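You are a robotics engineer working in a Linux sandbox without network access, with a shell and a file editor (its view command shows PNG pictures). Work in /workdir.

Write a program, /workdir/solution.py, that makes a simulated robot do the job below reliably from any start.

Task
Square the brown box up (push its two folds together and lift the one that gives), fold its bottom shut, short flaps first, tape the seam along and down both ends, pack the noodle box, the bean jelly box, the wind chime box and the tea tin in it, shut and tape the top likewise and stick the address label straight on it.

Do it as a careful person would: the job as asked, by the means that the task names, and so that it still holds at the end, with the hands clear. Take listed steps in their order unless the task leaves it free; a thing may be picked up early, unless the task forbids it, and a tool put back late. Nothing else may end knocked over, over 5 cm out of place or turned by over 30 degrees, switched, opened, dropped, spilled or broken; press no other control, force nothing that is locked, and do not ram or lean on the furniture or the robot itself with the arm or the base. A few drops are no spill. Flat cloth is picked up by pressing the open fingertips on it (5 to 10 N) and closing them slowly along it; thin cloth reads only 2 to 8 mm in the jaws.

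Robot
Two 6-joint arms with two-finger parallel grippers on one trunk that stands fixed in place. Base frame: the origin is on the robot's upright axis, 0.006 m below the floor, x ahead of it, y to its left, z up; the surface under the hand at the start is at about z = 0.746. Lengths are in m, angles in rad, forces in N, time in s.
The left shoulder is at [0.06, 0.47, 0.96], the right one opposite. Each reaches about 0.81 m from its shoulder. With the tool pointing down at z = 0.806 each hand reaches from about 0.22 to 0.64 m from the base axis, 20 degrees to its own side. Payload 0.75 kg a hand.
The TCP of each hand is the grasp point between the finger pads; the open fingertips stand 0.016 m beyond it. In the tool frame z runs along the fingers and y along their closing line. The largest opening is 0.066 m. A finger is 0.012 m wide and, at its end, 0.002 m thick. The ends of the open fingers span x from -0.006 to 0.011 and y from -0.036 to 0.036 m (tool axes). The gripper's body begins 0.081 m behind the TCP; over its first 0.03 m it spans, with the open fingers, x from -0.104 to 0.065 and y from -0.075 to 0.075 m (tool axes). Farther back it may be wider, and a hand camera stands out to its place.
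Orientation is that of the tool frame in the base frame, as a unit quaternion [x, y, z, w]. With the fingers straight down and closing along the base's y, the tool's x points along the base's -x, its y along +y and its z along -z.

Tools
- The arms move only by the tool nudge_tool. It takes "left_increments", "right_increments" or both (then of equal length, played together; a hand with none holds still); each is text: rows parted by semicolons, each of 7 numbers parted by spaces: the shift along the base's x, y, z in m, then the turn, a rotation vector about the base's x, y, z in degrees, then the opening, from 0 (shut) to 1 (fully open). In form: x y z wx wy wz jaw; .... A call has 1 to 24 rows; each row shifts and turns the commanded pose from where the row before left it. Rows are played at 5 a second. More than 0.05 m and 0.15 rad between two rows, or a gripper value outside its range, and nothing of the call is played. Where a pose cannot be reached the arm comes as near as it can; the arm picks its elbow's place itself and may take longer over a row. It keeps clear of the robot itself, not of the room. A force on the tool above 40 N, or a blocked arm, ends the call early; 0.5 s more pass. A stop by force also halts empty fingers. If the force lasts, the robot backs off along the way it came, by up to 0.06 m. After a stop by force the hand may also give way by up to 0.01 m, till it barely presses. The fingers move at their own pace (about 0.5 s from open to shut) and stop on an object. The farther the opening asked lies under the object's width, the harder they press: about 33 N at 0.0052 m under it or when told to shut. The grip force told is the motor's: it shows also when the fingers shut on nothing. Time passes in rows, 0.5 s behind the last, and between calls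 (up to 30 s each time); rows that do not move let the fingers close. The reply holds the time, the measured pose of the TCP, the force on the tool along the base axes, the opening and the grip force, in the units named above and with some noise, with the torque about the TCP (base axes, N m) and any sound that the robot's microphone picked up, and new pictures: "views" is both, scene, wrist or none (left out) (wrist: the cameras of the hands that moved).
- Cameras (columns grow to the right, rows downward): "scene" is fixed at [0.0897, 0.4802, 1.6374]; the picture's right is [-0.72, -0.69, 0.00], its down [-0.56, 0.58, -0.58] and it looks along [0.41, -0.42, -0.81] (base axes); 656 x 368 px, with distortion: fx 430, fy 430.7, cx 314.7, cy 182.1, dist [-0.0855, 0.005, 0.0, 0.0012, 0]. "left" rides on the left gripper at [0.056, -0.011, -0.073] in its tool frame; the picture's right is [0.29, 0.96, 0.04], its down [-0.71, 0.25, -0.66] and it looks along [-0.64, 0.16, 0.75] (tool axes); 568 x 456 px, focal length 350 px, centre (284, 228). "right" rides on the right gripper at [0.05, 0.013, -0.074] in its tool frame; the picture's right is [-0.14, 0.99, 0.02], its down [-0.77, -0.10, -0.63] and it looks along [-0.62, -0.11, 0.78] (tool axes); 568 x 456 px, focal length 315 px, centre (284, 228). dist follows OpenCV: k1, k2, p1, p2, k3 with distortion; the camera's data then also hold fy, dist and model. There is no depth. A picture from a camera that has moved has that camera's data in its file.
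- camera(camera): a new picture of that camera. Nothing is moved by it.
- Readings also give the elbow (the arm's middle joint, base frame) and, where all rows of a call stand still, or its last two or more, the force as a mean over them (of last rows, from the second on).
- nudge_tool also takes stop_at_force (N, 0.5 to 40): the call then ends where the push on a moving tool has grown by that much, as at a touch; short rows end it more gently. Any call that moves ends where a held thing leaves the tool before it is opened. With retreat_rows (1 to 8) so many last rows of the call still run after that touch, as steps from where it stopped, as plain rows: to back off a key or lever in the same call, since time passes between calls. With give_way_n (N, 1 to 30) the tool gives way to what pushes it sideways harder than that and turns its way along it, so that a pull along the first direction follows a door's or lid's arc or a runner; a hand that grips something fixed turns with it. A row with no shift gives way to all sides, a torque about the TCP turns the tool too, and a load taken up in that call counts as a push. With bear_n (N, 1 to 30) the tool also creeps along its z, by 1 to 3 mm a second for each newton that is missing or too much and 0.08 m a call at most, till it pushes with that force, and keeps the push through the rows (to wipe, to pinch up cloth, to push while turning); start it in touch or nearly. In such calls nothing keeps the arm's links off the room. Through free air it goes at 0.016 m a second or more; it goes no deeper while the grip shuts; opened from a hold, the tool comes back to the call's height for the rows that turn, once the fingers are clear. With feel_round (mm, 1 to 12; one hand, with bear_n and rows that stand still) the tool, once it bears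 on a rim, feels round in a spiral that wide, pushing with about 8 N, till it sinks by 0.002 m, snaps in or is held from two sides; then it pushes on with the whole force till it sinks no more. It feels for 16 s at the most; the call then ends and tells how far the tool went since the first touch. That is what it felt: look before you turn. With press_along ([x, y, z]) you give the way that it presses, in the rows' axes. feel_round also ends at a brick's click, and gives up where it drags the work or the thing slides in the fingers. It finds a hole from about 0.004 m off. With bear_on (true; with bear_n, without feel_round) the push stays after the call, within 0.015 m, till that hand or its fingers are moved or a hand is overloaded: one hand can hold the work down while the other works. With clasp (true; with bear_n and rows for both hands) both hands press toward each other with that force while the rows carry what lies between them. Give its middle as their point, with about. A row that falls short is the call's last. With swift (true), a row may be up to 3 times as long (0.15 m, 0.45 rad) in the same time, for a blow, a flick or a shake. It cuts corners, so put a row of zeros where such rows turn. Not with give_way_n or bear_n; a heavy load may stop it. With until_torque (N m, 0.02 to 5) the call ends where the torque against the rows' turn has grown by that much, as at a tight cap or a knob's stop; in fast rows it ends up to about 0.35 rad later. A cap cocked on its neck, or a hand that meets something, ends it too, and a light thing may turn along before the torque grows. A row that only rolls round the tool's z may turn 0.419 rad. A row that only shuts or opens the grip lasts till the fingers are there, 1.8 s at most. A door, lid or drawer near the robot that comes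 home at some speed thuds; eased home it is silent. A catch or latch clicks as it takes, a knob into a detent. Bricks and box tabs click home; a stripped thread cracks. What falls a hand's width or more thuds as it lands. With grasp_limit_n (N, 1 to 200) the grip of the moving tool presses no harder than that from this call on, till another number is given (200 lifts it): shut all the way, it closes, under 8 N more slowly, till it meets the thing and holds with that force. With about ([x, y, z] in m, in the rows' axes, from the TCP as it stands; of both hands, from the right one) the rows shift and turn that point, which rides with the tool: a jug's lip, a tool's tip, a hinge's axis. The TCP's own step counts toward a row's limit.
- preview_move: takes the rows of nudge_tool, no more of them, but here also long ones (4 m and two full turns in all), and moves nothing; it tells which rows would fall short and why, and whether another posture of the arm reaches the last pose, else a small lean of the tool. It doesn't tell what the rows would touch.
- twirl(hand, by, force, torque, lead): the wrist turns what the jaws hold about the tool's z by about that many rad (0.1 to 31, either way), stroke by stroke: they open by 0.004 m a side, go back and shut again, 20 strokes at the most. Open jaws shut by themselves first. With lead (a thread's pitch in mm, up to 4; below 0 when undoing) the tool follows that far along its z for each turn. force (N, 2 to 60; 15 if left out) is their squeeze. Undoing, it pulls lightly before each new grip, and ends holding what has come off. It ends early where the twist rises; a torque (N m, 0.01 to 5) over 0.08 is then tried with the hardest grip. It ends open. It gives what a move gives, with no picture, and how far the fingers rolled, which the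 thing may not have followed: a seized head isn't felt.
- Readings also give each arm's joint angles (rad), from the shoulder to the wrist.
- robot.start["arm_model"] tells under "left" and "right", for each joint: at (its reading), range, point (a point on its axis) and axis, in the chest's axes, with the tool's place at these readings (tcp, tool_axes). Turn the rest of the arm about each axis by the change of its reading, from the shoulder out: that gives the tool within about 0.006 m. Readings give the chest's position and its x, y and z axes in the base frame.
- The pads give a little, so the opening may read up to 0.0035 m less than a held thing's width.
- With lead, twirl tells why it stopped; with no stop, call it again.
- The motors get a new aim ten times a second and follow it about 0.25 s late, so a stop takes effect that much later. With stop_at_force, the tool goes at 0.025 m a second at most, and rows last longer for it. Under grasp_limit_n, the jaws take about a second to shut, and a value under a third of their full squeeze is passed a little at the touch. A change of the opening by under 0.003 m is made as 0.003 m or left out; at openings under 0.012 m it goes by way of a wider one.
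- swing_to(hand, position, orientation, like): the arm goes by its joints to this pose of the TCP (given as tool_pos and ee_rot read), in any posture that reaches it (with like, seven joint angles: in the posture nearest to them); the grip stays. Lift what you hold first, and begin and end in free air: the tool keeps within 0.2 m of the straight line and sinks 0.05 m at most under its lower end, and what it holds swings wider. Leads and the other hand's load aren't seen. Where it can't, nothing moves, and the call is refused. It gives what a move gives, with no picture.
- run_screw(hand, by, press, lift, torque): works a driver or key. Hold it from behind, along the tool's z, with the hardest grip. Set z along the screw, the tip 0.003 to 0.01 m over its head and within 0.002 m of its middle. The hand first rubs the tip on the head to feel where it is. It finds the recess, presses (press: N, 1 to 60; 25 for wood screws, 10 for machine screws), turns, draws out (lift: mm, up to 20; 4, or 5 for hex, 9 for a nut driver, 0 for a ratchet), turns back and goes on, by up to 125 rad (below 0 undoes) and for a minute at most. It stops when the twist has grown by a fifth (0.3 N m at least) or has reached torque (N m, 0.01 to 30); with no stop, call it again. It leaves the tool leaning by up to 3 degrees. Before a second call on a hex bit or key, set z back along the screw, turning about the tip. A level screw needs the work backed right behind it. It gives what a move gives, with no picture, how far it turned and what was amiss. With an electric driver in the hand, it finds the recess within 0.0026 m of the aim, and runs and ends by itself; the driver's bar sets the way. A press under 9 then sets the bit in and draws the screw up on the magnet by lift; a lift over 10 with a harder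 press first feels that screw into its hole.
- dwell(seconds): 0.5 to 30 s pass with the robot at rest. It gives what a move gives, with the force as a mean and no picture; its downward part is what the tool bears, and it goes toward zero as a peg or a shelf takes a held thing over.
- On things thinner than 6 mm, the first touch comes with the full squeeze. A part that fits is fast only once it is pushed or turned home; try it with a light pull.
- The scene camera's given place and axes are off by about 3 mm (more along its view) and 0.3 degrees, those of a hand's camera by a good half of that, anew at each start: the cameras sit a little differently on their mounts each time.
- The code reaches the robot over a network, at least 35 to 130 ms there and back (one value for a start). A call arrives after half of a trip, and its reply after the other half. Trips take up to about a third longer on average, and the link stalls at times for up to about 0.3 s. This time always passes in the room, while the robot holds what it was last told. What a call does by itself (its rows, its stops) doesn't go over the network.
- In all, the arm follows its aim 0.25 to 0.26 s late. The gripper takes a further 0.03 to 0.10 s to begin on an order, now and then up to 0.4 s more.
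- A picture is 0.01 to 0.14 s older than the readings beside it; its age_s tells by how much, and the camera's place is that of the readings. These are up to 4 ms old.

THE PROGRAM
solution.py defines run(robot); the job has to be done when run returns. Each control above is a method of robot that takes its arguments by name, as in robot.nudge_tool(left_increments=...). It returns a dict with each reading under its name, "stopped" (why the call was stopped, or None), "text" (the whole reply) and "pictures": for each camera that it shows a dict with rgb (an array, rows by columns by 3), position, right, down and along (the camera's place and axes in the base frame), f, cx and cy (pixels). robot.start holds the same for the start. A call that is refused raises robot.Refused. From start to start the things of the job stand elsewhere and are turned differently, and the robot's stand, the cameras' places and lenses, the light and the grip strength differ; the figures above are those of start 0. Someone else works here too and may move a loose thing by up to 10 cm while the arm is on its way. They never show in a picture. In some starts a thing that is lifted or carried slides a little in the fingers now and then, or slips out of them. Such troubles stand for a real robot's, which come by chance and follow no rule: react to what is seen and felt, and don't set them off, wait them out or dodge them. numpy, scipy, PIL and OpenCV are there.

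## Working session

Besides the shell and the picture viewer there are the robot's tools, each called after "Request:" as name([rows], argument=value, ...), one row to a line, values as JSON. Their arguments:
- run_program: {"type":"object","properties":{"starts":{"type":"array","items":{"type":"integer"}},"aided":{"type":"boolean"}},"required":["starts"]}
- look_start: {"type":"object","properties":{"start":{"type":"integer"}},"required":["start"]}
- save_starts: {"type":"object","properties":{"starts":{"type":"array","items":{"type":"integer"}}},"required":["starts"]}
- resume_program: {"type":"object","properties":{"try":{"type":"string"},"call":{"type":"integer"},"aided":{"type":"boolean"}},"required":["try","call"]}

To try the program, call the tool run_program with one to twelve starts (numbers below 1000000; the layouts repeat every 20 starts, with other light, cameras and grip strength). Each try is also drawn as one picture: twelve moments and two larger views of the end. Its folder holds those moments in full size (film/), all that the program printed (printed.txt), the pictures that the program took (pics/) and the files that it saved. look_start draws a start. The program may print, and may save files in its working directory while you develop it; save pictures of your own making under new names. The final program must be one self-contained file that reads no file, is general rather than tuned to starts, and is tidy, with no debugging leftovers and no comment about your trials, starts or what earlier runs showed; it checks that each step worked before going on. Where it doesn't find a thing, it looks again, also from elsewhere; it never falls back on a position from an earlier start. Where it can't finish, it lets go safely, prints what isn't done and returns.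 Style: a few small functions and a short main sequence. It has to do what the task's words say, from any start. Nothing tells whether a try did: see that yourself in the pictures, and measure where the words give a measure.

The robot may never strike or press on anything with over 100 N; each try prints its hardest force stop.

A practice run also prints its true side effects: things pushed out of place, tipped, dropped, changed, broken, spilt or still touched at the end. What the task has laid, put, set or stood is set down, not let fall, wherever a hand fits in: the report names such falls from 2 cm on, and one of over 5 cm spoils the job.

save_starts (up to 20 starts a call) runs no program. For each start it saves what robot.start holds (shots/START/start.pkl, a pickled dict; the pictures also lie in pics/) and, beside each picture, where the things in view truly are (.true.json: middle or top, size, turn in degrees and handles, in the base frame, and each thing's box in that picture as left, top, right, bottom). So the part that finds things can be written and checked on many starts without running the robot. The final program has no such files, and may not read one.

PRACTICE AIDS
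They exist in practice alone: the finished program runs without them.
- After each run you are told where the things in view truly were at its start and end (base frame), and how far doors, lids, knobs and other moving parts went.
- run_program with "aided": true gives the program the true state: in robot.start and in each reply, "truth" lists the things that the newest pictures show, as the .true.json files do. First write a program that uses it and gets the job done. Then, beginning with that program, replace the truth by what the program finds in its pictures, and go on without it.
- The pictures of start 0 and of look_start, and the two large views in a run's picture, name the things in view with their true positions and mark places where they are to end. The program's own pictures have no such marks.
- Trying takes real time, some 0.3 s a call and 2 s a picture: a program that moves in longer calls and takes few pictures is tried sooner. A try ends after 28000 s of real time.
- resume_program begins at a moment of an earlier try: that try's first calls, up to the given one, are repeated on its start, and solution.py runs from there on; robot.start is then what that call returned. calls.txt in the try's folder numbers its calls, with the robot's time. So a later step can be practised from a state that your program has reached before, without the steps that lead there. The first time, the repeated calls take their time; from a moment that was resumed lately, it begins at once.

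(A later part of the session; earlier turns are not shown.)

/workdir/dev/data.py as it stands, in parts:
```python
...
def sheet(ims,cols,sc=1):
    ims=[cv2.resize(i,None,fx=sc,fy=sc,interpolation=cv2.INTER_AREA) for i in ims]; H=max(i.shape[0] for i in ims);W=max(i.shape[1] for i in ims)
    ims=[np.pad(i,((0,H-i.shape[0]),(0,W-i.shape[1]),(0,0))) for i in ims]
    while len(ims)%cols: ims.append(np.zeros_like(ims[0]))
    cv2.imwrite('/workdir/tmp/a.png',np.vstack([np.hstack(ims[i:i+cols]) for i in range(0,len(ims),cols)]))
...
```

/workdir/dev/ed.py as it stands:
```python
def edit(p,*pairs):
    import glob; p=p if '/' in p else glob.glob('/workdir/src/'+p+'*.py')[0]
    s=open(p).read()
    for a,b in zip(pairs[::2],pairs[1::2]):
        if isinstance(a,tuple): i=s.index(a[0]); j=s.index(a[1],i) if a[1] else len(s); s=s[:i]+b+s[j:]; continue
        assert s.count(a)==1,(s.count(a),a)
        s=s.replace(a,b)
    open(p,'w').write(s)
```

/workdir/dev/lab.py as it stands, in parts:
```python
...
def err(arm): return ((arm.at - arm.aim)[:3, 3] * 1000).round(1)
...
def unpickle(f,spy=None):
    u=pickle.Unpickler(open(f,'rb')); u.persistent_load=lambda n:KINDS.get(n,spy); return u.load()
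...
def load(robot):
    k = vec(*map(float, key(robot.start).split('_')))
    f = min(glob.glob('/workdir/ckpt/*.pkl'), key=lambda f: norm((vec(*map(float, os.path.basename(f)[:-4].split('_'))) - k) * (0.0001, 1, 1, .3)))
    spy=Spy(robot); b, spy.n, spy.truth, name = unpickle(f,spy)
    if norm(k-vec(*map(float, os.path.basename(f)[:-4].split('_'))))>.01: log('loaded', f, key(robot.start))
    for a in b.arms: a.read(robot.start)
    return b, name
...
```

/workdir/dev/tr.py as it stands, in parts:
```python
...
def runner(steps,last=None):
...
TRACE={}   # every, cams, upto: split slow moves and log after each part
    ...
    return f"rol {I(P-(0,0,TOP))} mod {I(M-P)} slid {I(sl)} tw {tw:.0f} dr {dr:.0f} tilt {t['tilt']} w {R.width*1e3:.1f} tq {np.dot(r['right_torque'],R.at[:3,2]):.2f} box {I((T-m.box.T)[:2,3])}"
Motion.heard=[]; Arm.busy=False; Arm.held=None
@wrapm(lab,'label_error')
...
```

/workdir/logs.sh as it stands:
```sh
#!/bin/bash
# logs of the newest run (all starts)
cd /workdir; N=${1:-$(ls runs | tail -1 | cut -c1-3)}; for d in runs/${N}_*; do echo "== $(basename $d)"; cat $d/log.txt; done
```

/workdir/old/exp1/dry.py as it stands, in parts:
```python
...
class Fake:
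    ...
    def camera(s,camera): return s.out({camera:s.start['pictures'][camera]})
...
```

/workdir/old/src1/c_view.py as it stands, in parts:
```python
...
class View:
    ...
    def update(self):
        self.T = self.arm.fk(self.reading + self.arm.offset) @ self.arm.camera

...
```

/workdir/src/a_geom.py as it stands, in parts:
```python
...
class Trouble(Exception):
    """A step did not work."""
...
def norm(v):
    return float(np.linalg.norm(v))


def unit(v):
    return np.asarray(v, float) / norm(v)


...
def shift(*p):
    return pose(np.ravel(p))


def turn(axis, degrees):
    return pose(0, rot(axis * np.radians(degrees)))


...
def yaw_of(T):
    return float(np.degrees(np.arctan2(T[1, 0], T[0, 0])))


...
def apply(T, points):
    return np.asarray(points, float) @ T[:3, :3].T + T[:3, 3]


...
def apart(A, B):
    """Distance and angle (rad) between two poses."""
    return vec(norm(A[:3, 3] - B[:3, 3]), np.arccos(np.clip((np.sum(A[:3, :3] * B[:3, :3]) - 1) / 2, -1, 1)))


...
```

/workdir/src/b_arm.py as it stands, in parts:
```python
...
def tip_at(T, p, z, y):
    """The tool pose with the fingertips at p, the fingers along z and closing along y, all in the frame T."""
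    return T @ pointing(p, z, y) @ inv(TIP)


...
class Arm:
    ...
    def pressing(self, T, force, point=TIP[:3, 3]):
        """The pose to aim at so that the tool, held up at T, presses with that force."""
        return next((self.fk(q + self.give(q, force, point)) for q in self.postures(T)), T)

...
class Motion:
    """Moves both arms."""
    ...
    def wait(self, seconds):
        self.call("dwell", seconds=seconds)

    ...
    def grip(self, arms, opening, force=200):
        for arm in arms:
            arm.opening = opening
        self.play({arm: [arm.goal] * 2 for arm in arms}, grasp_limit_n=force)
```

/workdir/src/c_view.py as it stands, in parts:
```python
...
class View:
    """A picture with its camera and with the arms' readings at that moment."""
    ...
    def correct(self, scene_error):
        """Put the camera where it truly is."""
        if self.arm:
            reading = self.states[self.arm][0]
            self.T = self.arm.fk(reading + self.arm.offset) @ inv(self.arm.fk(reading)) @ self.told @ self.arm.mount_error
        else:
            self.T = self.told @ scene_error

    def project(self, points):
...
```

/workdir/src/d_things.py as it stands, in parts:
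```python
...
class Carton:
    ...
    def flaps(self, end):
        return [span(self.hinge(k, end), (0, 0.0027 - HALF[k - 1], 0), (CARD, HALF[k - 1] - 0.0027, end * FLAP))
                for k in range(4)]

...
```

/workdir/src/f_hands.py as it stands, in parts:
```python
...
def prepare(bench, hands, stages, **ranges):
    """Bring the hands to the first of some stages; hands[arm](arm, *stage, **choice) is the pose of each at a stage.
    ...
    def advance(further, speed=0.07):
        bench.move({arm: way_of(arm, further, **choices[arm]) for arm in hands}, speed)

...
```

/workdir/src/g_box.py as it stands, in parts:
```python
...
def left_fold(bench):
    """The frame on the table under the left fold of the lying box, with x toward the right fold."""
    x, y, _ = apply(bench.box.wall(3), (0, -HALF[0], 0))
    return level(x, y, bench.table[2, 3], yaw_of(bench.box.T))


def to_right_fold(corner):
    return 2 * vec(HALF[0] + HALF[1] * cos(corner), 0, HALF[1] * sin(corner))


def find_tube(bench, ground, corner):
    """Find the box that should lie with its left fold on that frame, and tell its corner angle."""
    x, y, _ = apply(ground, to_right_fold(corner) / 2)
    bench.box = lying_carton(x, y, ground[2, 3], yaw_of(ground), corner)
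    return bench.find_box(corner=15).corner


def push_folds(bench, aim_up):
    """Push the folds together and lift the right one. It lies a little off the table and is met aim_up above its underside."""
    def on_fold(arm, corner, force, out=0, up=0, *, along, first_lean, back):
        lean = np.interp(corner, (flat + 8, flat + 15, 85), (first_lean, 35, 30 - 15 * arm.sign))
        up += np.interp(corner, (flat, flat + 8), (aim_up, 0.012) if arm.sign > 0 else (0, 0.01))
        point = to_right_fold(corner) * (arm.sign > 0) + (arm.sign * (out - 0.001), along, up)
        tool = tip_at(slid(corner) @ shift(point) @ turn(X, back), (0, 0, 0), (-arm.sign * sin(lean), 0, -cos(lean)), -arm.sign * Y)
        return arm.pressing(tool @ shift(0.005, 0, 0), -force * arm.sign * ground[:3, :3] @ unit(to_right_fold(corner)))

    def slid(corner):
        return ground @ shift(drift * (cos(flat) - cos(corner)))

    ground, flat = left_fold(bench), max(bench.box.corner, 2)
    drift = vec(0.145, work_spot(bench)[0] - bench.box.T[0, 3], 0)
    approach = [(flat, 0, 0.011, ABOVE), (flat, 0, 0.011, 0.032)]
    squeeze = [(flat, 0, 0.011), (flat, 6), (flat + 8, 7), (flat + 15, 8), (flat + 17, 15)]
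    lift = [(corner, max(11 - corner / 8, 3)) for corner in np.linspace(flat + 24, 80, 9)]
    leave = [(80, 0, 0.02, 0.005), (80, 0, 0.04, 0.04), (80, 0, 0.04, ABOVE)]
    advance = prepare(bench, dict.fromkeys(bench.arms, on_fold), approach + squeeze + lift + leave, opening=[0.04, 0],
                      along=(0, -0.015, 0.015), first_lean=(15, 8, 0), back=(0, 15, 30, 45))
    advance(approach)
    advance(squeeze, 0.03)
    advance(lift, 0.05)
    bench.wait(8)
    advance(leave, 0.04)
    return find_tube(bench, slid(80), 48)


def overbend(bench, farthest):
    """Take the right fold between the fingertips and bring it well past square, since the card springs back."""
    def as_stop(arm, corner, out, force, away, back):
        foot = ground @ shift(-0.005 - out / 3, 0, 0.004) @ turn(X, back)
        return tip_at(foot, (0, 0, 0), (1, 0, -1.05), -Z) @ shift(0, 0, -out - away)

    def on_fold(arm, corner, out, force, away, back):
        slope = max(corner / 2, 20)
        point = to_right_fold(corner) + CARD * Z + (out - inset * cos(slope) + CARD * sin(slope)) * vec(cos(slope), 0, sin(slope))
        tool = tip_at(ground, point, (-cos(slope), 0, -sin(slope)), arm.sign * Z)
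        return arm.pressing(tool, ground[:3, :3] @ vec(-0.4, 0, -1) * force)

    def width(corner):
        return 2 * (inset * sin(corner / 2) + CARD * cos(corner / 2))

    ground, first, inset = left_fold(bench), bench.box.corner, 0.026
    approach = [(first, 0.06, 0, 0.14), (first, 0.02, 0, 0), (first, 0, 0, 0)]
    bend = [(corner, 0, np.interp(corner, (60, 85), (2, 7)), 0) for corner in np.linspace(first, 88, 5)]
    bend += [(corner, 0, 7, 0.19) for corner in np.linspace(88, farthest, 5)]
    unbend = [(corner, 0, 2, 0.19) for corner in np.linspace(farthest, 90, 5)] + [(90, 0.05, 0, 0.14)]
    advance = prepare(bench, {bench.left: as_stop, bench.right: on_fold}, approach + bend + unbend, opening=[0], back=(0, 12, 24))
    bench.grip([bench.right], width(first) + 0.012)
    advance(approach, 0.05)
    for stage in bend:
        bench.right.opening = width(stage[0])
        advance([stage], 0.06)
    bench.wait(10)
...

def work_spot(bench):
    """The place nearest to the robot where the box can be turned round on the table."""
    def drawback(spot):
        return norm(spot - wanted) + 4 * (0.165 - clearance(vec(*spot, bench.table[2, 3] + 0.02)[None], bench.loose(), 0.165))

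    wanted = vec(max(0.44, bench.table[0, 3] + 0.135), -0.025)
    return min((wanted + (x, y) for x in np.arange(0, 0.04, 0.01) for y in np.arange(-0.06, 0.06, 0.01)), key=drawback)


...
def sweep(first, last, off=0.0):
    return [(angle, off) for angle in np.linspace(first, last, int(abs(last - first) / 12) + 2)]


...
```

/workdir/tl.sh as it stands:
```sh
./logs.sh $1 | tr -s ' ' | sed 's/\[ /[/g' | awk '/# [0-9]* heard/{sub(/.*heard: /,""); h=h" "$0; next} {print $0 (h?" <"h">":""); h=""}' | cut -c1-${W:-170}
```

```bash
cd /workdir && grep "109_start0" ckpt/index.txt | tail -1; python3 - <<'E'
import sys,json; sys.path.insert(0,'dev')
from data import *
key_=[l.split()[-1] for l in open('ckpt/index.txt') if 'turn 109_start0' in l][0]
b,n,T,name=unpickle(f'ckpt/{key_}.pkl')
R={int(l.split()[0]):np.array(l.split()[2:],float) for l in open('runs/110_start0/readings.txt')}
ims=[]
for call,pic,ang,d in((184,222,12,(.438,-.03)),(187,225,13,(.435,-.038))):
    r=R[call]; b.left.reading=np.delete(r[:7],2); b.right.reading=np.delete(r[13:20],2); b.left.width=b.right.width=.046
    J=json.load(open(f'runs/110_start0/pics/{pic}_scene.json')); J['rgb']=cv2.imread(f'runs/110_start0/pics/{pic}_scene.png')[...,::-1]
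    v=View(J,b.arms); v.correct(b.scene_error); b.box.upper[1]=ang; b.box.T[:2,3]=d
    W=inv(b.box.rim(1))@b.left.at
    print('tips',apply(W,[(.003,-.023,.016),(.003,.023,.016)]).round(3).tolist(),'cam',(W@b.left.camera)[:3,3],b.left.camera[:3,3])
    s=6; im=cv2.resize(np.ascontiguousarray(J['rgb'][70:220,260:400,::-1]),None,fx=s,fy=s,interpolation=cv2.INTER_CUBIC); im=np.uint8(255*(im/255)**.6)
    for p in apply(b.left.at,[(.003,-.023,.016),(.003,.023,.016),b.left.camera[:3,3]]): cv2.circle(im,np.int32((v.project(p)+.5-(260,70))*s),4,(0,0,255),-1)
    for p in b.box.flaps(1)[1].corners: cv2.circle(im,np.int32((v.project(p)+.5-(260,70))*s),3,(0,255,0),-1)
    ims.append(im)
sheet(ims,2,.8)
for s in range(20):
    st=pickle.load(open(f'shots/{s}/start.pkl','rb')); print(s,*[(Arm(n,st).camera[:3,3]*1e3).round() for n in('left','right')],end='; ')
E
```

```text
turn 109_start0 174 352.1_1.5449_1.2301_7.2120
tips [[-0.043, 0.014, 0.076], [-0.004, 0.014, 0.052]] cam [-0.007  0.106  0.108] [ 0.056 -0.01  -0.072]
tips [[-0.045, 0.017, 0.074], [-0.006, 0.016, 0.05]] cam [-0.009  0.109  0.106] [ 0.056 -0.01  -0.072]
0 [ 56. -10. -72.] [ 49.  14. -73.]; 1 [ 53.  -7. -75.] [ 47.  15. -72.]; 2 [ 53. -18. -72.] [ 49.   8. -72.]; 3 [ 48. -18. -73.] [ 54.  20. -74.]; 4 [ 44. -15. -70.] [ 54.  17. -73.]; 5 [ 50.  -7. -75.] [ 48.  14. -74.]; 6 [ 47. -16. -75.] [ 45.  17. -69.]; 7 [ 51.  -8. -72.] [ 51.   9. -70.]; 8 [ 44. -14. -71.] [ 47.   9. -69.]; 9 [ 56. -10. -73.] [ 51.  18. -72.]; 10 [ 47. -16. -73.] [ 53.  16. -73.]; 11 [ 54.  -8. -74.] [ 50.  14. -72.]; 12 [ 52. -15. -72.] [ 48.  18. -71.]; 13 [ 51. -11. -69.] [ 45.  17. -71.]; 14 [ 46. -16. -70.] [ 47.  15. -68.]; 15 [ 49. -17. -75.] [ 45.  15. -71.]; 16 [ 46. -13. -69.] [ 53.  19. -74.]; 17 [ 47. -15. -72.] [ 45.  14. -69.];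 18 [ 46. -16. -72.] [ 51.  12. -71.]; 19 [ 44.  -7. -70.] [ 52.  21. -71.]; 
```

View /workdir/tmp/a.png

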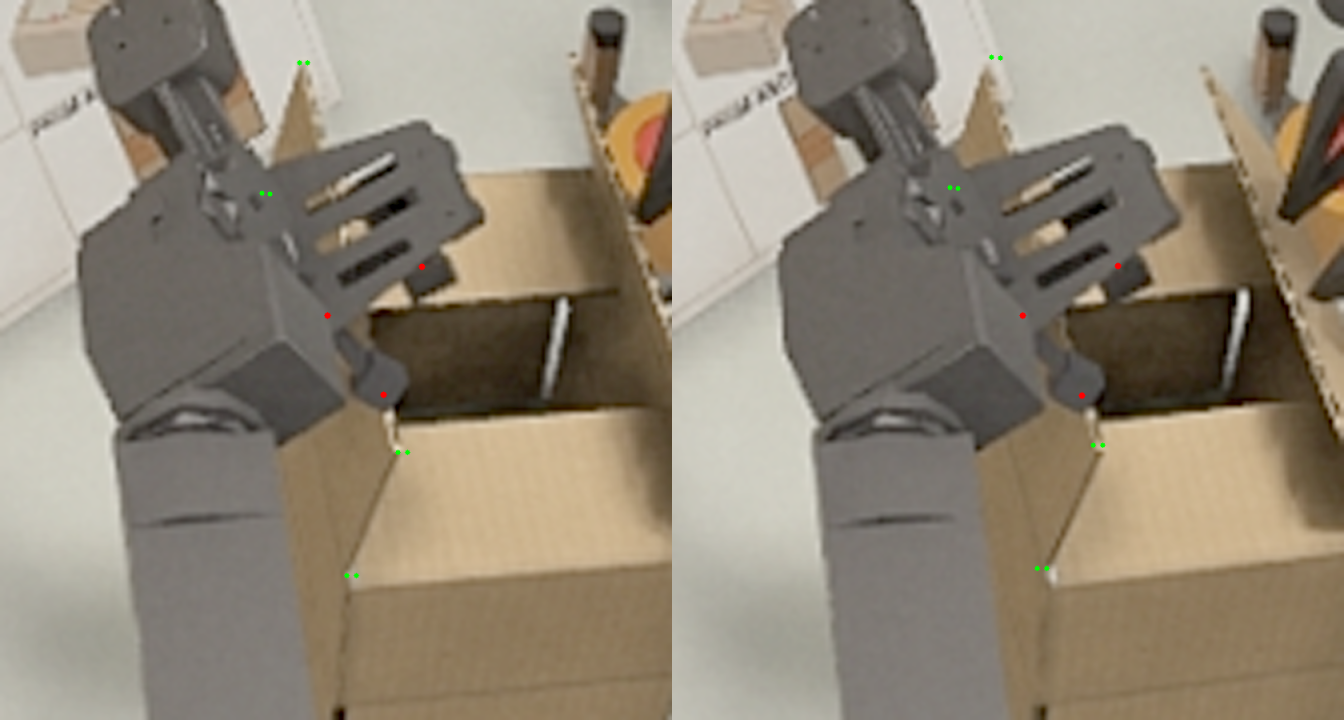

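```bash
cd /workdir && python3 - <<'E'
import sys; sys.path.insert(0,'dev')
from ed import edit
edit('g',('    turns = [(-8','\n\ndef fold_short'),'''    folding = [(-8, 0.004, -0.005), (8, 0, -0.005), (26, 0, -0.005), (44, 0, -0.005), (16, 0.004, -0.005)]
    upright = [(0, 0.004, 0.018), *[(6, 0, 0.018)] * 3, (0, 0.004, 0.018)]
    leaning = [(16, 0.006, 0.036), *[(30, 0, 0.036)] * 3, (16, 0.006, 0.036)]
    return [*map(Each, upright + folding, folding + leaning), (16, 0.003)] + sweep(24, last)
''')
E
```

```text
(no output)
```

Request:
resume_program(try="109_start0", call=174, aided=true)

```text
start 0: the program ran to its end; ended at 407 s after 67 calls; force stops 0; side effects: gift box back bottom is still touched; gift box front bottom is still touched; picture: runs/112_start0/film.png
truly, at the start (base frame, m): brown box middle [0.45, 0.071, 0.748], turned -92.0 degrees; noodle box middle [0.419, 0.25, 0.762], turned -91.0 degrees; brown box inside top [0.405, 0.073, 0.83], turned -92.0 degrees; bean jelly box middle [0.487, 0.33, 0.761], turned -90.0 degrees; wind chime box middle [0.454, 0.414, 0.773], turned -49.0 degrees; tea tin middle [0.324, -0.237, 0.781], turned -74.0 degrees; address label middle [0.608, 0.296, 0.821], turned -92.0 degrees; brown box back bottom flap middle [0.353, -0.086, 0.757], turned to 0.0 degrees (shut 90.0, open 0.0); brown box back wall middle [0.444, -0.089, 0.757], turned to 178.0 degrees (shut 90.0, open 0.0); brown box front bottom flap middle [0.358, 0.074, 0.748], turned to 0.0 degrees (shut 90.0, open 0.0); brown box left bottom flap middle [0.364, 0.109, 0.755], turned to 0.0 degrees (shut 90.0, open 0.0); brown box left wall middle [0.451, 0.106, 0.755], turned to 2.0 degrees (shut 90.0, open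 0.0); brown box back top flap middle [0.535, -0.092, 0.757], turned to 0.0 degrees (shut 90.0, open 0.0); brown box front top flap middle [0.541, 0.068, 0.748], turned to 0.0 degrees (shut 90.0, open 0.0); brown box left top flap middle [0.538, 0.103, 0.755], turned to 0.0 degrees (shut 90.0, open 0.0); label feeder middle [0.634, 0.295, 0.784], turned -92.0 degrees
truly, at the end (base frame, m): brown box middle [0.404, -0.11, 0.878], turned -33.0 degrees; noodle box middle [0.412, 0.27, 0.762], turned -91.0 degrees; brown box inside top [0.449, -0.042, 0.922], turned -33.0 degrees; bean jelly box middle [0.487, 0.33, 0.761], turned -90.0 degrees; wind chime box middle [0.454, 0.414, 0.773], turned -49.0 degrees; tea tin middle [0.323, -0.242, 0.781], turned -72.0 degrees; address label middle [0.608, 0.296, 0.821], turned -92.0 degrees; brown box left bottom flap middle [0.384, 0.003, 0.924], turned to 90.0 degrees (shut 90.0, open 0.0); brown box back bottom flap middle [0.467, -0.004, 0.928], turned to 90.3 degrees (shut 90.0, open 0.0); brown box front bottom flap middle [0.427, -0.076, 0.928], turned to 90.3 degrees (shut 90.0, open 0.0); brown box back wall middle [0.489, 0.03, 0.878], turned to 87.8 degrees (shut 90.0, open 0.0); brown box left wall middle [0.349, 0.024, 0.878], turned to 92.2 degrees (shut 90.0, open 0.0); brown box right bottom flap middle [0.51, -0.084, 0.924], turned to 90.0 degrees (shut 90.0, open 0.0); brown box right wall middle [0.544, -0.105, 0.878], turned to 92.2 degrees (shut 90.0, open 0.0); brown box left top flap middle [0.349, 0.024, 0.79], turned to 0.0 degrees (shut 90.0, open 0.0); brown box back top flap middle [0.489, 0.03, 0.786], turned to 0.2 degrees (shut 90.0, open 0.0)
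truly, parts that move: brown box back bottom flap turns from 90 (shut) to 0 (open) degrees: 0 at the start, 0 to 90.3 on the way, 90.3 at the end; brown box back wall turns from 90 (shut) to 0 (open) degrees: 178 at the start, 87.7 to 178 on the way, 87.8 at the end; brown box front bottom flap turns from 90 (shut) to 0 (open) degrees: 0 at the start, -0.2 to 90.3 on the way, 90.3 at the end; brown box left bottom flap turns from 90 (shut) to 0 (open) degrees: 0 at the start, 0 to 90 on the way, 90 at the end; brown box left wall turns from 90 (shut) to 0 (open) degrees: 2 at the start, 2 to 92.3 on the way, 92.2 at the end; brown box back top flap turns from 90 (shut) to 0 (open) degrees: 0 at the start, 0 to 0.9 on the way, 0.2 at the end; brown box front top flap turns from 90 (shut) to 0 (open) degrees: 0 at the start, -0.8 to 2.1 on the way, 1.3 at the end; brown box left top flap turns from 90 (shut) to 0 (open) degrees: 0 at the start, 0 to 0 on the way, 0 at the end
```

```bash
cd /workdir && W=200 ./tl.sh
```

```text
== 112_start0
 1/18 #179 c=88 b[90 0 90 -0] t[-0 0 0 1] [0.439 -0.027 0.878] -37 [-0. -0. 1.] l[0 2 -1][3 -1 5] r[0 1 -2][-9 -9 -5]
 2/18 #182 c=88 b[90 6 90 13] t[-0 0 0 1] [0.435 -0.031 0.878] -37 [0. -0. 1.] l[10 12 -3][-10 17 -2] r[-1 0 -2][-11 -13 -1]
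 3/18 #185 c=88 b[90 6 90 30] t[-0 0 0 1] [0.436 -0.031 0.878] -37 [-0. 0. 1.] l[10 12 -3][-9 16 -3] r[0 0 0][-12 -15 -3]
 4/18 #188 c=92 b[90 7 90 45] t[-0 0 0 1] [0.446 -0.036 0.878] -33 [0. 0. 1.] l[10 12 -3][-8 15 -2] r[-1 1 1][-16 -13 -2]
 5/18 #191 c=88 b[90 1 90 21] t[-0 0 0 1] [0.441 -0.031 0.878] -34 [-0. 0. 1.] l[-1 1 -2][-6 3 -1] r[2 0 -1][12 11 2]
 6/18 #194 c=88 b[90 1 90 21] t[-0 0 0 1] [0.441 -0.031 0.878] -34 [-0. 0. 1.] l[0 3 -2][1 -1 -8] r[1 1 1][1 3 2]
 7/18 #197 c=88 b[90 10 90 31] t[-0 0 0 -1] [0.442 -0.03 0.879] -34 [0. 0.02 1. ] l[10 12 -4][8 1 2] r[0 -1 2][-12 -15 0]
 8/18 #200 c=88 b[90 23 90 33] t[-0 0 0 2] [0.441 -0.032 0.878] -34 [0. 0. 1.] l[14 15 -2][0 12 3] r[0 -2 0][-12 -14 0]
 9/18 #203 c=88 b[90 41 90 33] t[-0 0 0 2] [0.44 -0.033 0.878] -34 [0. 0. 1.] l[14 14 4][8 5 7] r[0 -2 0][-12 -15 0]
 10/18 #206 c=88 b[90 19 90 21] t[-0 0 0 2] [0.441 -0.033 0.878] -35 [0. 0. 1.] l[0 1 -2][0 -2 -8] r[1 0 -1][11 11 0]
 11/18 #209 c=88 b[90 19 90 21] t[-0 0 0 2] [0.441 -0.034 0.878] -35 [-0. -0. 1.] l[0 2 -4][12 -9 3] r[1 0 0][-1 -1 -8]
 12/18 #212 c=88 b[90 28 90 29] t[-0 0 0 2] [0.439 -0.034 0.878] -35 [-0. -0. 1.] l[7 7 -1][2 4 5] r[0 -1 0][-9 -13 -2]
 13/18 #215 c=90 b[90 35 90 39] t[-0 0 0 2] [0.442 -0.037 0.878] -35 [0. 0. 1.] l[9 9 3][4 4 8] r[-2 0 0][-14 -14 -3]
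 14/18 #218 c=92 b[90 43 90 48] t[-0 0 0 1] [0.446 -0.039 0.878] -34 [0. -0. 1.] l[9 8 6][-6 12 2] r[-4 3 2][-15 -11 0]
 15/18 #221 c=92 b[90 53 90 56] t[-0 0 0 1] [0.446 -0.039 0.878] -34 [0. -0. 1.] l[8 7 10][6 3 8] r[-4 5 6][-17 -9 1]
 16/18 #224 c=92 b[90 66 90 66] t[-0 0 0 1] [0.447 -0.04 0.878] -33 [0. -0. 1.] l[7 4 10][-7 15 2] r[-3 6 7][-15 -7 2]
 17/18 #227 c=92 b[90 77 90 77] t[-0 1 0 1] [0.448 -0.039 0.878] -34 [-0. 0. 1.] l[4 2 12][13 -15 5] r[-2 7 7][-14 -10 2]
 18/18 #230 c=92 b[90 90 90 90] t[-0 1 0 1] [0.447 -0.04 0.878] -33 [0. 0. 1.] l[1 -1 11][1 -3 11] r[-2 5 5][-13 -10 0]
 1/1 #233 c=92 b[90 90 90 90] t[-0 1 0 1] [0.447 -0.04 0.878] -33 [0. 0. 1.] l[2 -3 24][-1 4 14]
 > hold [-0.001 0.001 -0.001]
 box [88] moved [10. -12.] 4 c=92 [90 90 90 91] err [3. 1. 0.] 0.5 c=92 b[90 90 90 90] t[-0 0 0 1]
CKPT long 112_start0 241 t=407
```

```bash
cd /workdir && python3 - <<'E'
import sys; sys.path.insert(0,'dev')
from ed import edit
edit('g','''    advance(squeeze, 0.03)
    advance(lift, 0.05)
''','''    advance(squeeze[:2], 0.03)
    before = apart(bench.left.at @ TIP, bench.right.at @ TIP)[0]
    advance(squeeze[2:] + lift[:2], 0.03)
    if apart(bench.left.at @ TIP, bench.right.at @ TIP)[0] > before - 0.009:
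        advance(squeeze[-2::-1] + approach[::-1], 0.04)
        return find_tube(bench, ground, flat)
    advance(lift[2:], 0.05)
''','''np.interp(corner, (60, 85), (2, 7)), 0) for corner in np.linspace(first, 88, 5)]
    bend += [(corner, 0, 7, 0.19) for''','''np.interp(corner, (60, 85), (2, 15)), 0) for corner in np.linspace(first, 88, 5)]
    bend += [(corner, 0, np.interp(corner, (98, 120), (15, 8)), 0.19) for''')
edit('dev/tr.py','Motion.heard=[]','''class Done(Exception): pass
def until_prepared(f):
    def step(b):
        old=lab.prepare
        def new(*a,**k): old(*a,**k); raise Done
        lab.prepare=new
        try: f(b)
        except Done: pass
        finally: lab.prepare=old
    return step
def show_fold(m,T,c,r):
    I=lambda v:np.round(np.multiply(v,1e3),1); z=m.robot.truth['noodle box']['foot_top_z'][0]; F=apply(T,[s*vec(.115+.08*cos(c),.08*sin(c),0) for s in(-1,1)]); G=turn(Z,-yaw_of(T))[:3,:3]
    return f"c={c:.1f} fold {F[0,:2].round(3)} z {I(F[:,2]-z)} tips-fold "+' '.join(f"{I(G@(apply(a.at,(-.002,0,.016))-f))} e{err(a).round()}" for a,f in zip(m.arms,F))+f" F {[round(r[a.name+'_contact_force'][1]) for a in m.arms]} tilt {T[2,2]:.2f}"
Motion.heard=[]''')
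E
cat > solution.py <<'E'
import sys; sys.path.insert(0,'/workdir/dev')
from tr import *
def push(b):
    TRACE.update(every=1,show=show_fold); push_folds(b,.001)
def over(b):
    TRACE.update(every=1,show=show_fold); overbend(b,130)
run=runner(dict(lay=0,clear=until_prepared(lambda b:push_folds(b,.001)),push=push,over=over),'over')
E
```

```text
(no output)
```

Request:
resume_program(try="109_start5", call=64, aided=true)

```text
start 5: the program ran to its end; ended at 322 s after 147 calls; force stops 1, the hardest at 40 N; side effects: gift gun is still touched; picture: runs/113_start5/film.png
truly, at the start (base frame, m): brown box middle [0.371, -0.024, 0.744], turned -70.0 degrees; noodle box middle [0.457, 0.28, 0.758], turned 175.0 degrees; brown box inside top [0.329, -0.039, 0.826], turned -70.0 degrees; bean jelly box middle [0.356, 0.148, 0.757], turned -86.0 degrees; tea tin middle [0.279, -0.338, 0.776], turned -95.0 degrees; address label middle [0.564, 0.249, 0.818], turned -120.0 degrees; label feeder middle [0.586, 0.236, 0.78], turned -120.0 degrees; brown box back bottom flap middle [0.34, -0.205, 0.754], turned to 0.0 degrees (shut 90.0, open 0.0); brown box back wall middle [0.426, -0.174, 0.754], turned to 178.0 degrees (shut 90.0, open 0.0); brown box front bottom flap middle [0.285, -0.055, 0.744], turned to 0.0 degrees (shut 90.0, open 0.0); magazine bundle middle [0.512, 0.474, 0.759], turned -85.0 degrees; brown box left bottom flap middle [0.277, -0.021, 0.751], turned to 0.0 degrees (shut 90.0, open 0.0); brown box left wall middle [0.359, 0.009, 0.751], turned to 2.0 degrees (shut 90.0, open 0.0); brown box back top flap middle [0.512, -0.143, 0.754], turned to 0.0 degrees (shut 90.0, open 0.0); brown box front top flap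 middle [0.457, 0.007, 0.744], turned to 0.0 degrees (shut 90.0, open 0.0); brown box left top flap middle [0.441, 0.039, 0.751], turned to 0.0 degrees (shut 90.0, open 0.0)
truly, at the end (base frame, m): brown box middle [0.433, -0.097, 0.744], turned -72.0 degrees; noodle box middle [0.457, 0.28, 0.758], turned 175.0 degrees; brown box inside top [0.391, -0.111, 0.826], turned -72.0 degrees; bean jelly box middle [0.341, 0.213, 0.757], turned -86.0 degrees; wind chime box middle [0.318, 0.316, 0.768], turned -117.0 degrees; tea tin middle [0.279, -0.338, 0.776], turned -95.0 degrees; address label middle [0.564, 0.249, 0.818], turned -120.0 degrees; red tape gun middle [0.389, -0.491, 0.801], turned 47.0 degrees; recycling crate middle [0.552, -0.658, 0.775], turned -93.0 degrees; brown box right bottom flap middle [0.407, -0.298, 0.789], turned to -0.0 degrees (shut 90.0, open 0.0); brown box back bottom flap middle [0.388, -0.252, 0.836], turned to 0.0 degrees (shut 90.0, open 0.0); brown box back wall middle [0.474, -0.224, 0.836], turned to 146.5 degrees (shut 90.0, open 0.0); brown box right top flap middle [0.573, -0.244, 0.789], turned to -0.0 degrees (shut 90.0, open 0.0); brown box back top flap middle [0.561, -0.196, 0.836], turned to 0.0 degrees (shut 90.0, open 0.0); magazine bundle middle [0.512, 0.474, 0.759], turned -85.0 degrees; brown box front bottom flap middle [0.346, -0.126, 0.745], turned to 0.5 degrees (shut 90.0, open 0.0)
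truly, parts that move: brown box back bottom flap turns from 90 (shut) to 0 (open) degrees: 0 at the start, 0 to 0 on the way, 0 at the end; brown box back wall turns from 90 (shut) to 0 (open) degrees: 178 at the start, 96.7 to 178 on the way, 146.5 at the end; brown box front bottom flap turns from 90 (shut) to 0 (open) degrees: 0 at the start, 0 to 0.5 on the way, 0.5 at the end; brown box left bottom flap turns from 90 (shut) to 0 (open) degrees: 0 at the start, 0 to 0 on the way, 0 at the end; brown box left wall turns from 90 (shut) to 0 (open) degrees: 2 at the start, 2 to 83.3 on the way, 30.5 at the end; brown box back top flap turns from 90 (shut) to 0 (open) degrees: 0 at the start, 0 to 0 on the way, 0 at the end; brown box front top flap turns from 90 (shut) to 0 (open) degrees: 0 at the start, 0 to 1 on the way, 1 at the end; brown box left top flap turns from 90 (shut) to 0 (open) degrees: 0 at the start, 0 to 0.1 on the way, 0.1 at the end
```

```bash
cd /workdir && W=200 ./tl.sh | head -32
```

```text
== 113_start5
 set aside bean jelly box
 locate jelly [-1 -1 0] 0.92 near
 close jelly [-2 -2 0] z1 [89] change [-0.5 -0.2]
 by [-0.017 0.063]
 set aside tape gun
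 locate tape [0 0 1] 0.70 near
 close tape [-2 -1 1] z1 [69] change [-2.1 -0.8]
 by [0.025 -0.043]
CKPT clear 113_start5 109 t=204
 1/2 #114 c=2.0 fold [0.332 0.084] z [4. 10.] tips-fold [-6.3 13.9 109.6] e[1. -2. -3.] [10.4 1.1 113.1] e[0. 1. 0.] F [15, 4] tilt -0.00
 2/2 #117 c=2.0 fold [0.332 0.084] z [4. 10.] tips-fold [-8.4 13.7 28.8] e[-0. -0. -1.] [10.6 -0.5 31.7] e[-1. 0. 2.] F [-3, 1] tilt -0.00
 1/2 #120 c=2.0 fold [0.332 0.084] z [4. 10.] tips-fold [-8.7 13.3 -3.4] e[-0. -0. -1.] [11.1 -1.4 0.2] e[-2. -0. 2.] F [6, -4] tilt -0.00
 2/2 #123 c=2.0 fold [0.334 0.08 ] z [4.1 10. ] tips-fold [1.2 10.8 -0.5] e[-0. 2. -1.] [2.7 1. 0.2] e[6. -17. 2.] F [17, -17] tilt 0.00
 1/5 #126 c=2.0 fold [0.334 0.086] z [5.3 39.4] tips-fold [0.6 10.9 -0.4] e[-1. 10. -11.] [1.9 0.3 0.2] e[6. -12. -1.] F [5, -11] tilt 0.00
 2/5 #129 c=2.1 fold [0.338 0.084] z [7.3 58.4] tips-fold [2.9 9.8 -0.1] e[1. 9. -10.] [-1.4 0.6 1.7] e[8. -12. 0.] F [0, -11] tilt 0.02
 3/5 #132 c=2.1 fold [0.338 0.083] z [7.2 66.2] tips-fold [2.9 9.5 0.3] e[1. 15. -15.] [-1.6 0.2 1.5] e[15. -24. 4.] F [18, -18] tilt 0.01
 4/5 #135 c=30.3 fold [0.344 0.074] z [10.4 80.9] tips-fold [2.6 9.4 -0.3] e[1. 6. -8.] [0.3 1.6 2.8] e[8. -10. 1.] F [13, -6] tilt 0.00
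 5/5 #138 c=37.7 fold [0.35 0.066] z [10. 99.1] tips-fold [2.7 9.2 0.9] e[2. 5. -6.] [0.3 0.5 0.2] e[5. -7. 0.] F [15, -6] tilt -0.00
 1/7 #141 c=44.5 fold [0.356 0.058] z [11.2 112.7] tips-fold [2.1 9.3 -0.1] e[1. 5. -6.] [0.6 0.8 1.6] e[4. -5. 0.] F [11, -5] tilt 0.00
 2/7 #144 c=51.2 fold [0.363 0.047] z [13. 126.5] tips-fold [1.9 10. 0.2] e[1. 4. -4.] [1.3 0.5 1.6] e[5. -5. 0.] F [13, -4] tilt 0.00
 3/7 #147 c=58.2 fold [0.372 0.036] z [12.8 137.2] tips-fold [1.8 9.7 -0.6] e[1. 3. -4.] [0.8 0.5 1.8] e[3. -2. -1.] F [11, -3] tilt 0.01
 4/7 #150 c=63.9 fold [0.38 0.024] z [12.7 147.3] tips-fold [1.6 9.4 -0.5] e[0. 2. -3.] [1.9 0.1 1.7] e[2. -3. -1.] F [12, -3] tilt 0.01
 5/7 #153 c=70.4 fold [0.389 0.011] z [11.9 154.8] tips-fold [1.3 9.9 -0.6] e[1. 2. -4.] [2.2 0.6 2.5] e[3. -2. -2.] F [12, -3] tilt 0.01
 6/7 #156 c=77.8 fold [0.399 -0.003] z [12.7 161.9] tips-fold [1.4 9.8 -0.6] e[0. 1. -3.] [2.3 1. 3.6] e[3. -1. 0.] F [13, -2] tilt 0.01
 7/7 #159 c=83.2 fold [0.408 -0.018] z [13. 172.] tips-fold [0.9 9.6 -1.1] e[-0. 1. -4.] [2.6 0.6 -0.1] e[3. -1. 3.] F [11, -4] tilt 0.01
 1/3 #163 c=61.3 fold [0.403 0.003] z [12.6 175.5] tips-fold [1.5 9.8 -0.1] e[1. -1. -4.] [2.4 1.5 -0.3] e[1. -1. -1.] F [-12, 1] tilt 0.03
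 2/3 #166 c=30.5 fold [0.407 -0.006] z [3.7 85.3] tips-fold [-28.1 8.5 47.1] e[2. -1. -1.] [-61.6 17.4 125.4] e[1. 1. -0.] F [-12, 2] tilt 0.00
 3/3 #169 c=30.5 fold [0.407 -0.006] z [3.7 85.3] tips-fold [-30.9 7.6 119.9] e[1. 2. -3.] [-61. 17.1 198.8] e[1. -0. -2.] F [0, 0] tilt 0.00
 box [82] moved [-5. -7.] -4 c=31 [0 0 0 0] err [0. 0. 2.] -0.1 c=30 b[-0 0 0 0] t[-0 0 0 1]
CKPT push 113_start5 179 t=278
 set aside tape gun
```

```bash
cd /workdir && W=250 ./tl.sh | tail -n +33; python3 - <<'E'
import sys; sys.path.insert(0,'dev')
from ed import edit
edit('g',('def push_folds','def work_spot'),'''def push_folds(bench, aim_up):
    """Push the folds together and lift the right one. It lies a little off the table and is met aim_up above its underside."""
    def on_fold(arm, corner, force, out=0, up=0, *, along, first_lean, back):
        lean = np.interp(corner, (flat + 8, flat + 15, 85), (first_lean, 35, 30 - 15 * arm.sign))
        up += np.interp(corner, (flat, flat + 8), (aim_up, 0.012) if arm.sign > 0 else (0, 0.01))
        point = to_right_fold(corner) * (arm.sign > 0) + (arm.sign * (out - 0.001), along, up)
        tool = tip_at(slid(corner) @ shift(point) @ turn(X, back), (0, 0, 0), (-arm.sign * sin(lean), 0, -cos(lean)), -arm.sign * Y)
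        return arm.pressing(tool @ shift(0.005, 0, 0), -force * arm.sign * ground[:3, :3] @ unit(to_right_fold(corner)))

    def slid(corner):
        return ground @ shift(drift * (cos(flat) - cos(corner)))

    def gives(force):
        advance([(flat + 17, force)], 0.03)
        return apart(bench.left.at @ TIP, bench.right.at @ TIP)[0] < length - 0.011

    ground, flat = left_fold(bench), max(bench.box.corner, 2)
    drift = vec(0.145, work_spot(bench)[0] - bench.box.T[0, 3], 0)
    approach = [(flat, 0, 0.011, ABOVE), (flat, 0, 0.011, 0.032)]
    squeeze = [(flat, 0, 0.011), (flat, 6), (flat + 8, 7), (flat + 15, 8)]
    lift = [(corner, max(11 - corner / 8, 3)) for corner in np.linspace(flat + 24, 80, 9)]
    leave = [(80, 0, 0.02, 0.005), (80, 0, 0.04, 0.04), (80, 0, 0.04, ABOVE)]
    advance = prepare(bench, dict.fromkeys(bench.arms, on_fold), approach + squeeze + lift + leave, opening=[0.04, 0],
                      along=(0, -0.015, 0.015), first_lean=(15, 8, 0), back=(0, 15, 30, 45))
    advance(approach)
    advance(squeeze[:2], 0.03)
    length = apart(bench.left.at @ TIP, bench.right.at @ TIP)[0]
    advance(squeeze[2:], 0.03)
    if not any(map(gives, range(12, 33, 4))):
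        advance(squeeze[::-1] + approach[::-1], 0.04)
        return find_tube(bench, ground, flat)
    advance(lift, 0.05)
    bench.wait(8)
    advance(leave, 0.04)
    return find_tube(bench, slid(80), 40)


def overbend(bench, farthest):
    """Take the right fold between the fingertips and bring it well past square, since the card springs back."""
    def as_stop(arm, corner, out, force, away, back):
        foot = ground @ shift(-0.005 - out / 3, 0, 0.004) @ turn(X, back)
        return tip_at(foot, (0, 0, 0), (1, 0, -1.05), -Z) @ shift(0, 0, -out - away)

    def on_fold(arm, corner, out, force, away, back):
        slope = np.interp(corner, (40, 90, 170), (52, 45, 85))
        upper_tip = to_right_fold(corner) + (-np.interp(corner, (45, 85), (0.04, inset)), 0, 2 * CARD)
        tool = tip_at(ground, upper_tip, (-cos(slope), 0, -sin(slope)), Z) @ shift(0, -width(corner) / 2, -out)
        return arm.pressing(tool, ground[:3, :3] @ vec(-0.25, 0, -1) * force)

    def width(corner):
        return 2 * (inset * sin(max(corner, 90) / 2) + CARD * cos(max(corner, 90) / 2))

    ground, first, inset = left_fold(bench), bench.box.corner, 0.026
    approach = [(first, 0.06, 0, 0.14), (first, 0.02, 0, 0), (first, 0, 0, 0)]
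    bend = [(corner, 0, np.interp(corner, (60, 85), (2, 15)), 0) for corner in np.linspace(first, 88, 5)]
    bend += [(corner, 0, np.interp(corner, (98, 120), (15, 8)), 0.19) for corner in np.linspace(88, farthest, 5)]
    unbend = [(corner, 0, 2, 0.19) for corner in np.linspace(farthest, 90, 5)] + [(90, 0.05, 0, 0.14)]
    advance = prepare(bench, {bench.left: as_stop, bench.right: on_fold}, approach + bend + unbend, opening=[0], back=(0, 12, 24))
    bench.grip([bench.right], width(first) + 0.012)
    advance(approach, 0.05)
    for stage in bend:
        bench.right.opening = width(stage[0])
        advance([stage], 0.06)
    bench.wait(10)
    advance(unbend, 0.05)
    return find_tube(bench, ground, 85)


def square_up(bench):
    if not any(push_folds(bench, aim_up) > 20 for aim_up in (0.001, -0.001, 0.003, -0.003, 0.002)):
        raise Trouble("the box does not open")
    farthest = 130
    for _ in range(4):
        lack = 90 - overbend(bench, farthest)
        if lack < 3:
            return
        farthest += min(lack * 1.2, 12)
    raise Trouble("the box does not come square")


''')
edit('b','''        """The pose to aim at so that the tool, held up at T, presses with that force."""
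''','''        """The pose to aim at so that the tool, held up at T, presses with that force, or as hard as the force limit allows."""
        outward = abs(force @ unit(T[:3, 3] - self.shoulder))  # this way the joints' friction counts toward the limit
        force = force / max((norm(force) + 0.7 * outward) / 33, 1)
''')
E
```

```text
 locate tape [0 0 0] 0.66 near
 close tape [-2 0 0] z1 [70] change [-2.1 -0.4]
 1/1 #193 c=30.5 fold [0.407 -0.006] z [3.7 85.3] tips-fold [-506.4 58.1 349. ] e[-2. -0. -2.] [86.6 -17.4 -31. ] e[1. 0. -0.] F [0, 1] tilt 0.00
 1/1 #196 c=30.5 fold [0.407 -0.006] z [3.7 85.3] tips-fold [-506.4 58.1 349. ] e[-2. -0. -2.] [86.5 -17.7 -61.1] e[1. 0. 2.] F [0, 1] tilt 0.00
 1/2 #200 c=36.7 fold [0.404 -0.002] z [4. 99.8] tips-fold [-500.8 66.6 348.8] e[-2. -0. -2.] [100.9 -21.5 -43.1] e[2. 0. -1.] F [0, 1] tilt -0.00
 2/2 #203 c=33.5 fold [0.397 0.012] z [3.8 92.5] tips-fold [-483.3 80.2 349. ] e[-2. -0. -2.] [109.7 -28.8 45.9] e[1. 1. 1.] F [0, 0] tilt -0.00
 1/1 #207 c=33.5 fold [0.397 0.012] z [3.8 92.5] tips-fold [-483.3 80.2 349. ] e[-2. -0. -2.] [148.6 -193. -25.5] e[4. -2. 5.] F [1, 1] tilt -0.00
 # 211 stopped in row 5 (right hand): the force on the tool passed its limit at 40 N (the readings are from after the stop); the commanded pose is now the measured one
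 ! 211 a move was cut short: stopped in row 5 (right hand): the force on the tool passed its limit at 40 N (the readings are from after the stop); the comman
FAIL Blocked('a move was cut short: stopped in row 5 (right hand): the force on the tool passed its limit at 40 N (the readings are from after the stop); the commanded pose is now the measured one') overbend:80>prepare:154>again:69>set_aside:112>tran
```

Request:
resume_program(try="113_start5", call=109, aided=true)

```text
start 5: the program ran to its end; ended at 382 s after 159 calls; force stops 0; side effects: none; picture: runs/114_start5/film.png
truly, at the start (base frame, m): brown box middle [0.371, -0.024, 0.744], turned -70.0 degrees; noodle box middle [0.457, 0.28, 0.758], turned 175.0 degrees; brown box inside top [0.329, -0.039, 0.826], turned -70.0 degrees; bean jelly box middle [0.356, 0.148, 0.757], turned -86.0 degrees; tea tin middle [0.279, -0.338, 0.776], turned -95.0 degrees; address label middle [0.564, 0.249, 0.818], turned -120.0 degrees; label feeder middle [0.586, 0.236, 0.78], turned -120.0 degrees; brown box back bottom flap middle [0.34, -0.205, 0.754], turned to 0.0 degrees (shut 90.0, open 0.0); brown box back wall middle [0.426, -0.174, 0.754], turned to 178.0 degrees (shut 90.0, open 0.0); brown box front bottom flap middle [0.285, -0.055, 0.744], turned to 0.0 degrees (shut 90.0, open 0.0); magazine bundle middle [0.512, 0.474, 0.759], turned -85.0 degrees; brown box left bottom flap middle [0.277, -0.021, 0.751], turned to 0.0 degrees (shut 90.0, open 0.0); brown box left wall middle [0.359, 0.009, 0.751], turned to 2.0 degrees (shut 90.0, open 0.0); brown box back top flap middle [0.512, -0.143, 0.754], turned to 0.0 degrees (shut 90.0, open 0.0); brown box front top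 flap middle [0.457, 0.007, 0.744], turned to 0.0 degrees (shut 90.0, open 0.0); brown box left top flap middle [0.441, 0.039, 0.751], turned to 0.0 degrees (shut 90.0, open 0.0)
truly, at the end (base frame, m): brown box middle [0.386, 0.07, 0.744], turned -75.0 degrees; noodle box middle [0.455, 0.294, 0.758], turned 175.0 degrees; brown box inside top [0.343, 0.058, 0.826], turned -75.0 degrees; bean jelly box middle [0.341, 0.213, 0.757], turned -86.0 degrees; wind chime box middle [0.318, 0.316, 0.768], turned -117.0 degrees; tea tin middle [0.279, -0.338, 0.776], turned -95.0 degrees; address label middle [0.564, 0.249, 0.818], turned -120.0 degrees; brown box back bottom flap middle [0.331, -0.081, 0.84], turned to 0.0 degrees (shut 90.0, open 0.0); brown box back wall middle [0.42, -0.057, 0.84], turned to 145.1 degrees (shut 90.0, open 0.0); brown box left bottom flap middle [0.288, 0.096, 0.793], turned to 0.1 degrees (shut 90.0, open 0.0); brown box right bottom flap middle [0.348, -0.128, 0.79], turned to -0.0 degrees (shut 90.0, open 0.0); brown box left wall middle [0.373, 0.118, 0.793], turned to 34.9 degrees (shut 90.0, open 0.0); brown box front bottom flap middle [0.297, 0.046, 0.744], turned to 0.3 degrees (shut 90.0, open 0.0); brown box right wall middle [0.433, -0.106, 0.79], turned to 34.9 degrees (shut 90.0, open 0.0); brown box back top flap middle [0.508, -0.033, 0.84], turned to 0.1 degrees (shut 90.0, open 0.0); brown box left top flap middle [0.457, 0.14, 0.793], turned to 1.3 degrees (shut 90.0, open 0.0)
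truly, parts that move: brown box back bottom flap turns from 90 (shut) to 0 (open) degrees: 0 at the start, 0 to 0 on the way, 0 at the end; brown box back wall turns from 90 (shut) to 0 (open) degrees: 178 at the start, 94.6 to 178 on the way, 145.1 at the end; brown box front bottom flap turns from 90 (shut) to 0 (open) degrees: 0 at the start, 0 to 0.3 on the way, 0.3 at the end; brown box left bottom flap turns from 90 (shut) to 0 (open) degrees: 0 at the start, 0 to 0.1 on the way, 0.1 at the end; brown box left wall turns from 90 (shut) to 0 (open) degrees: 2 at the start, 2 to 85.4 on the way, 34.9 at the end; brown box back top flap turns from 90 (shut) to 0 (open) degrees: 0 at the start, 0 to 0.1 on the way, 0.1 at the end; brown box front top flap turns from 90 (shut) to 0 (open) degrees: 0 at the start, 0 to 0.7 on the way, 0.5 at the end; brown box left top flap turns from 90 (shut) to 0 (open) degrees: 0 at the start, 0 to 1.6 on the way, 1.3 at the end
```

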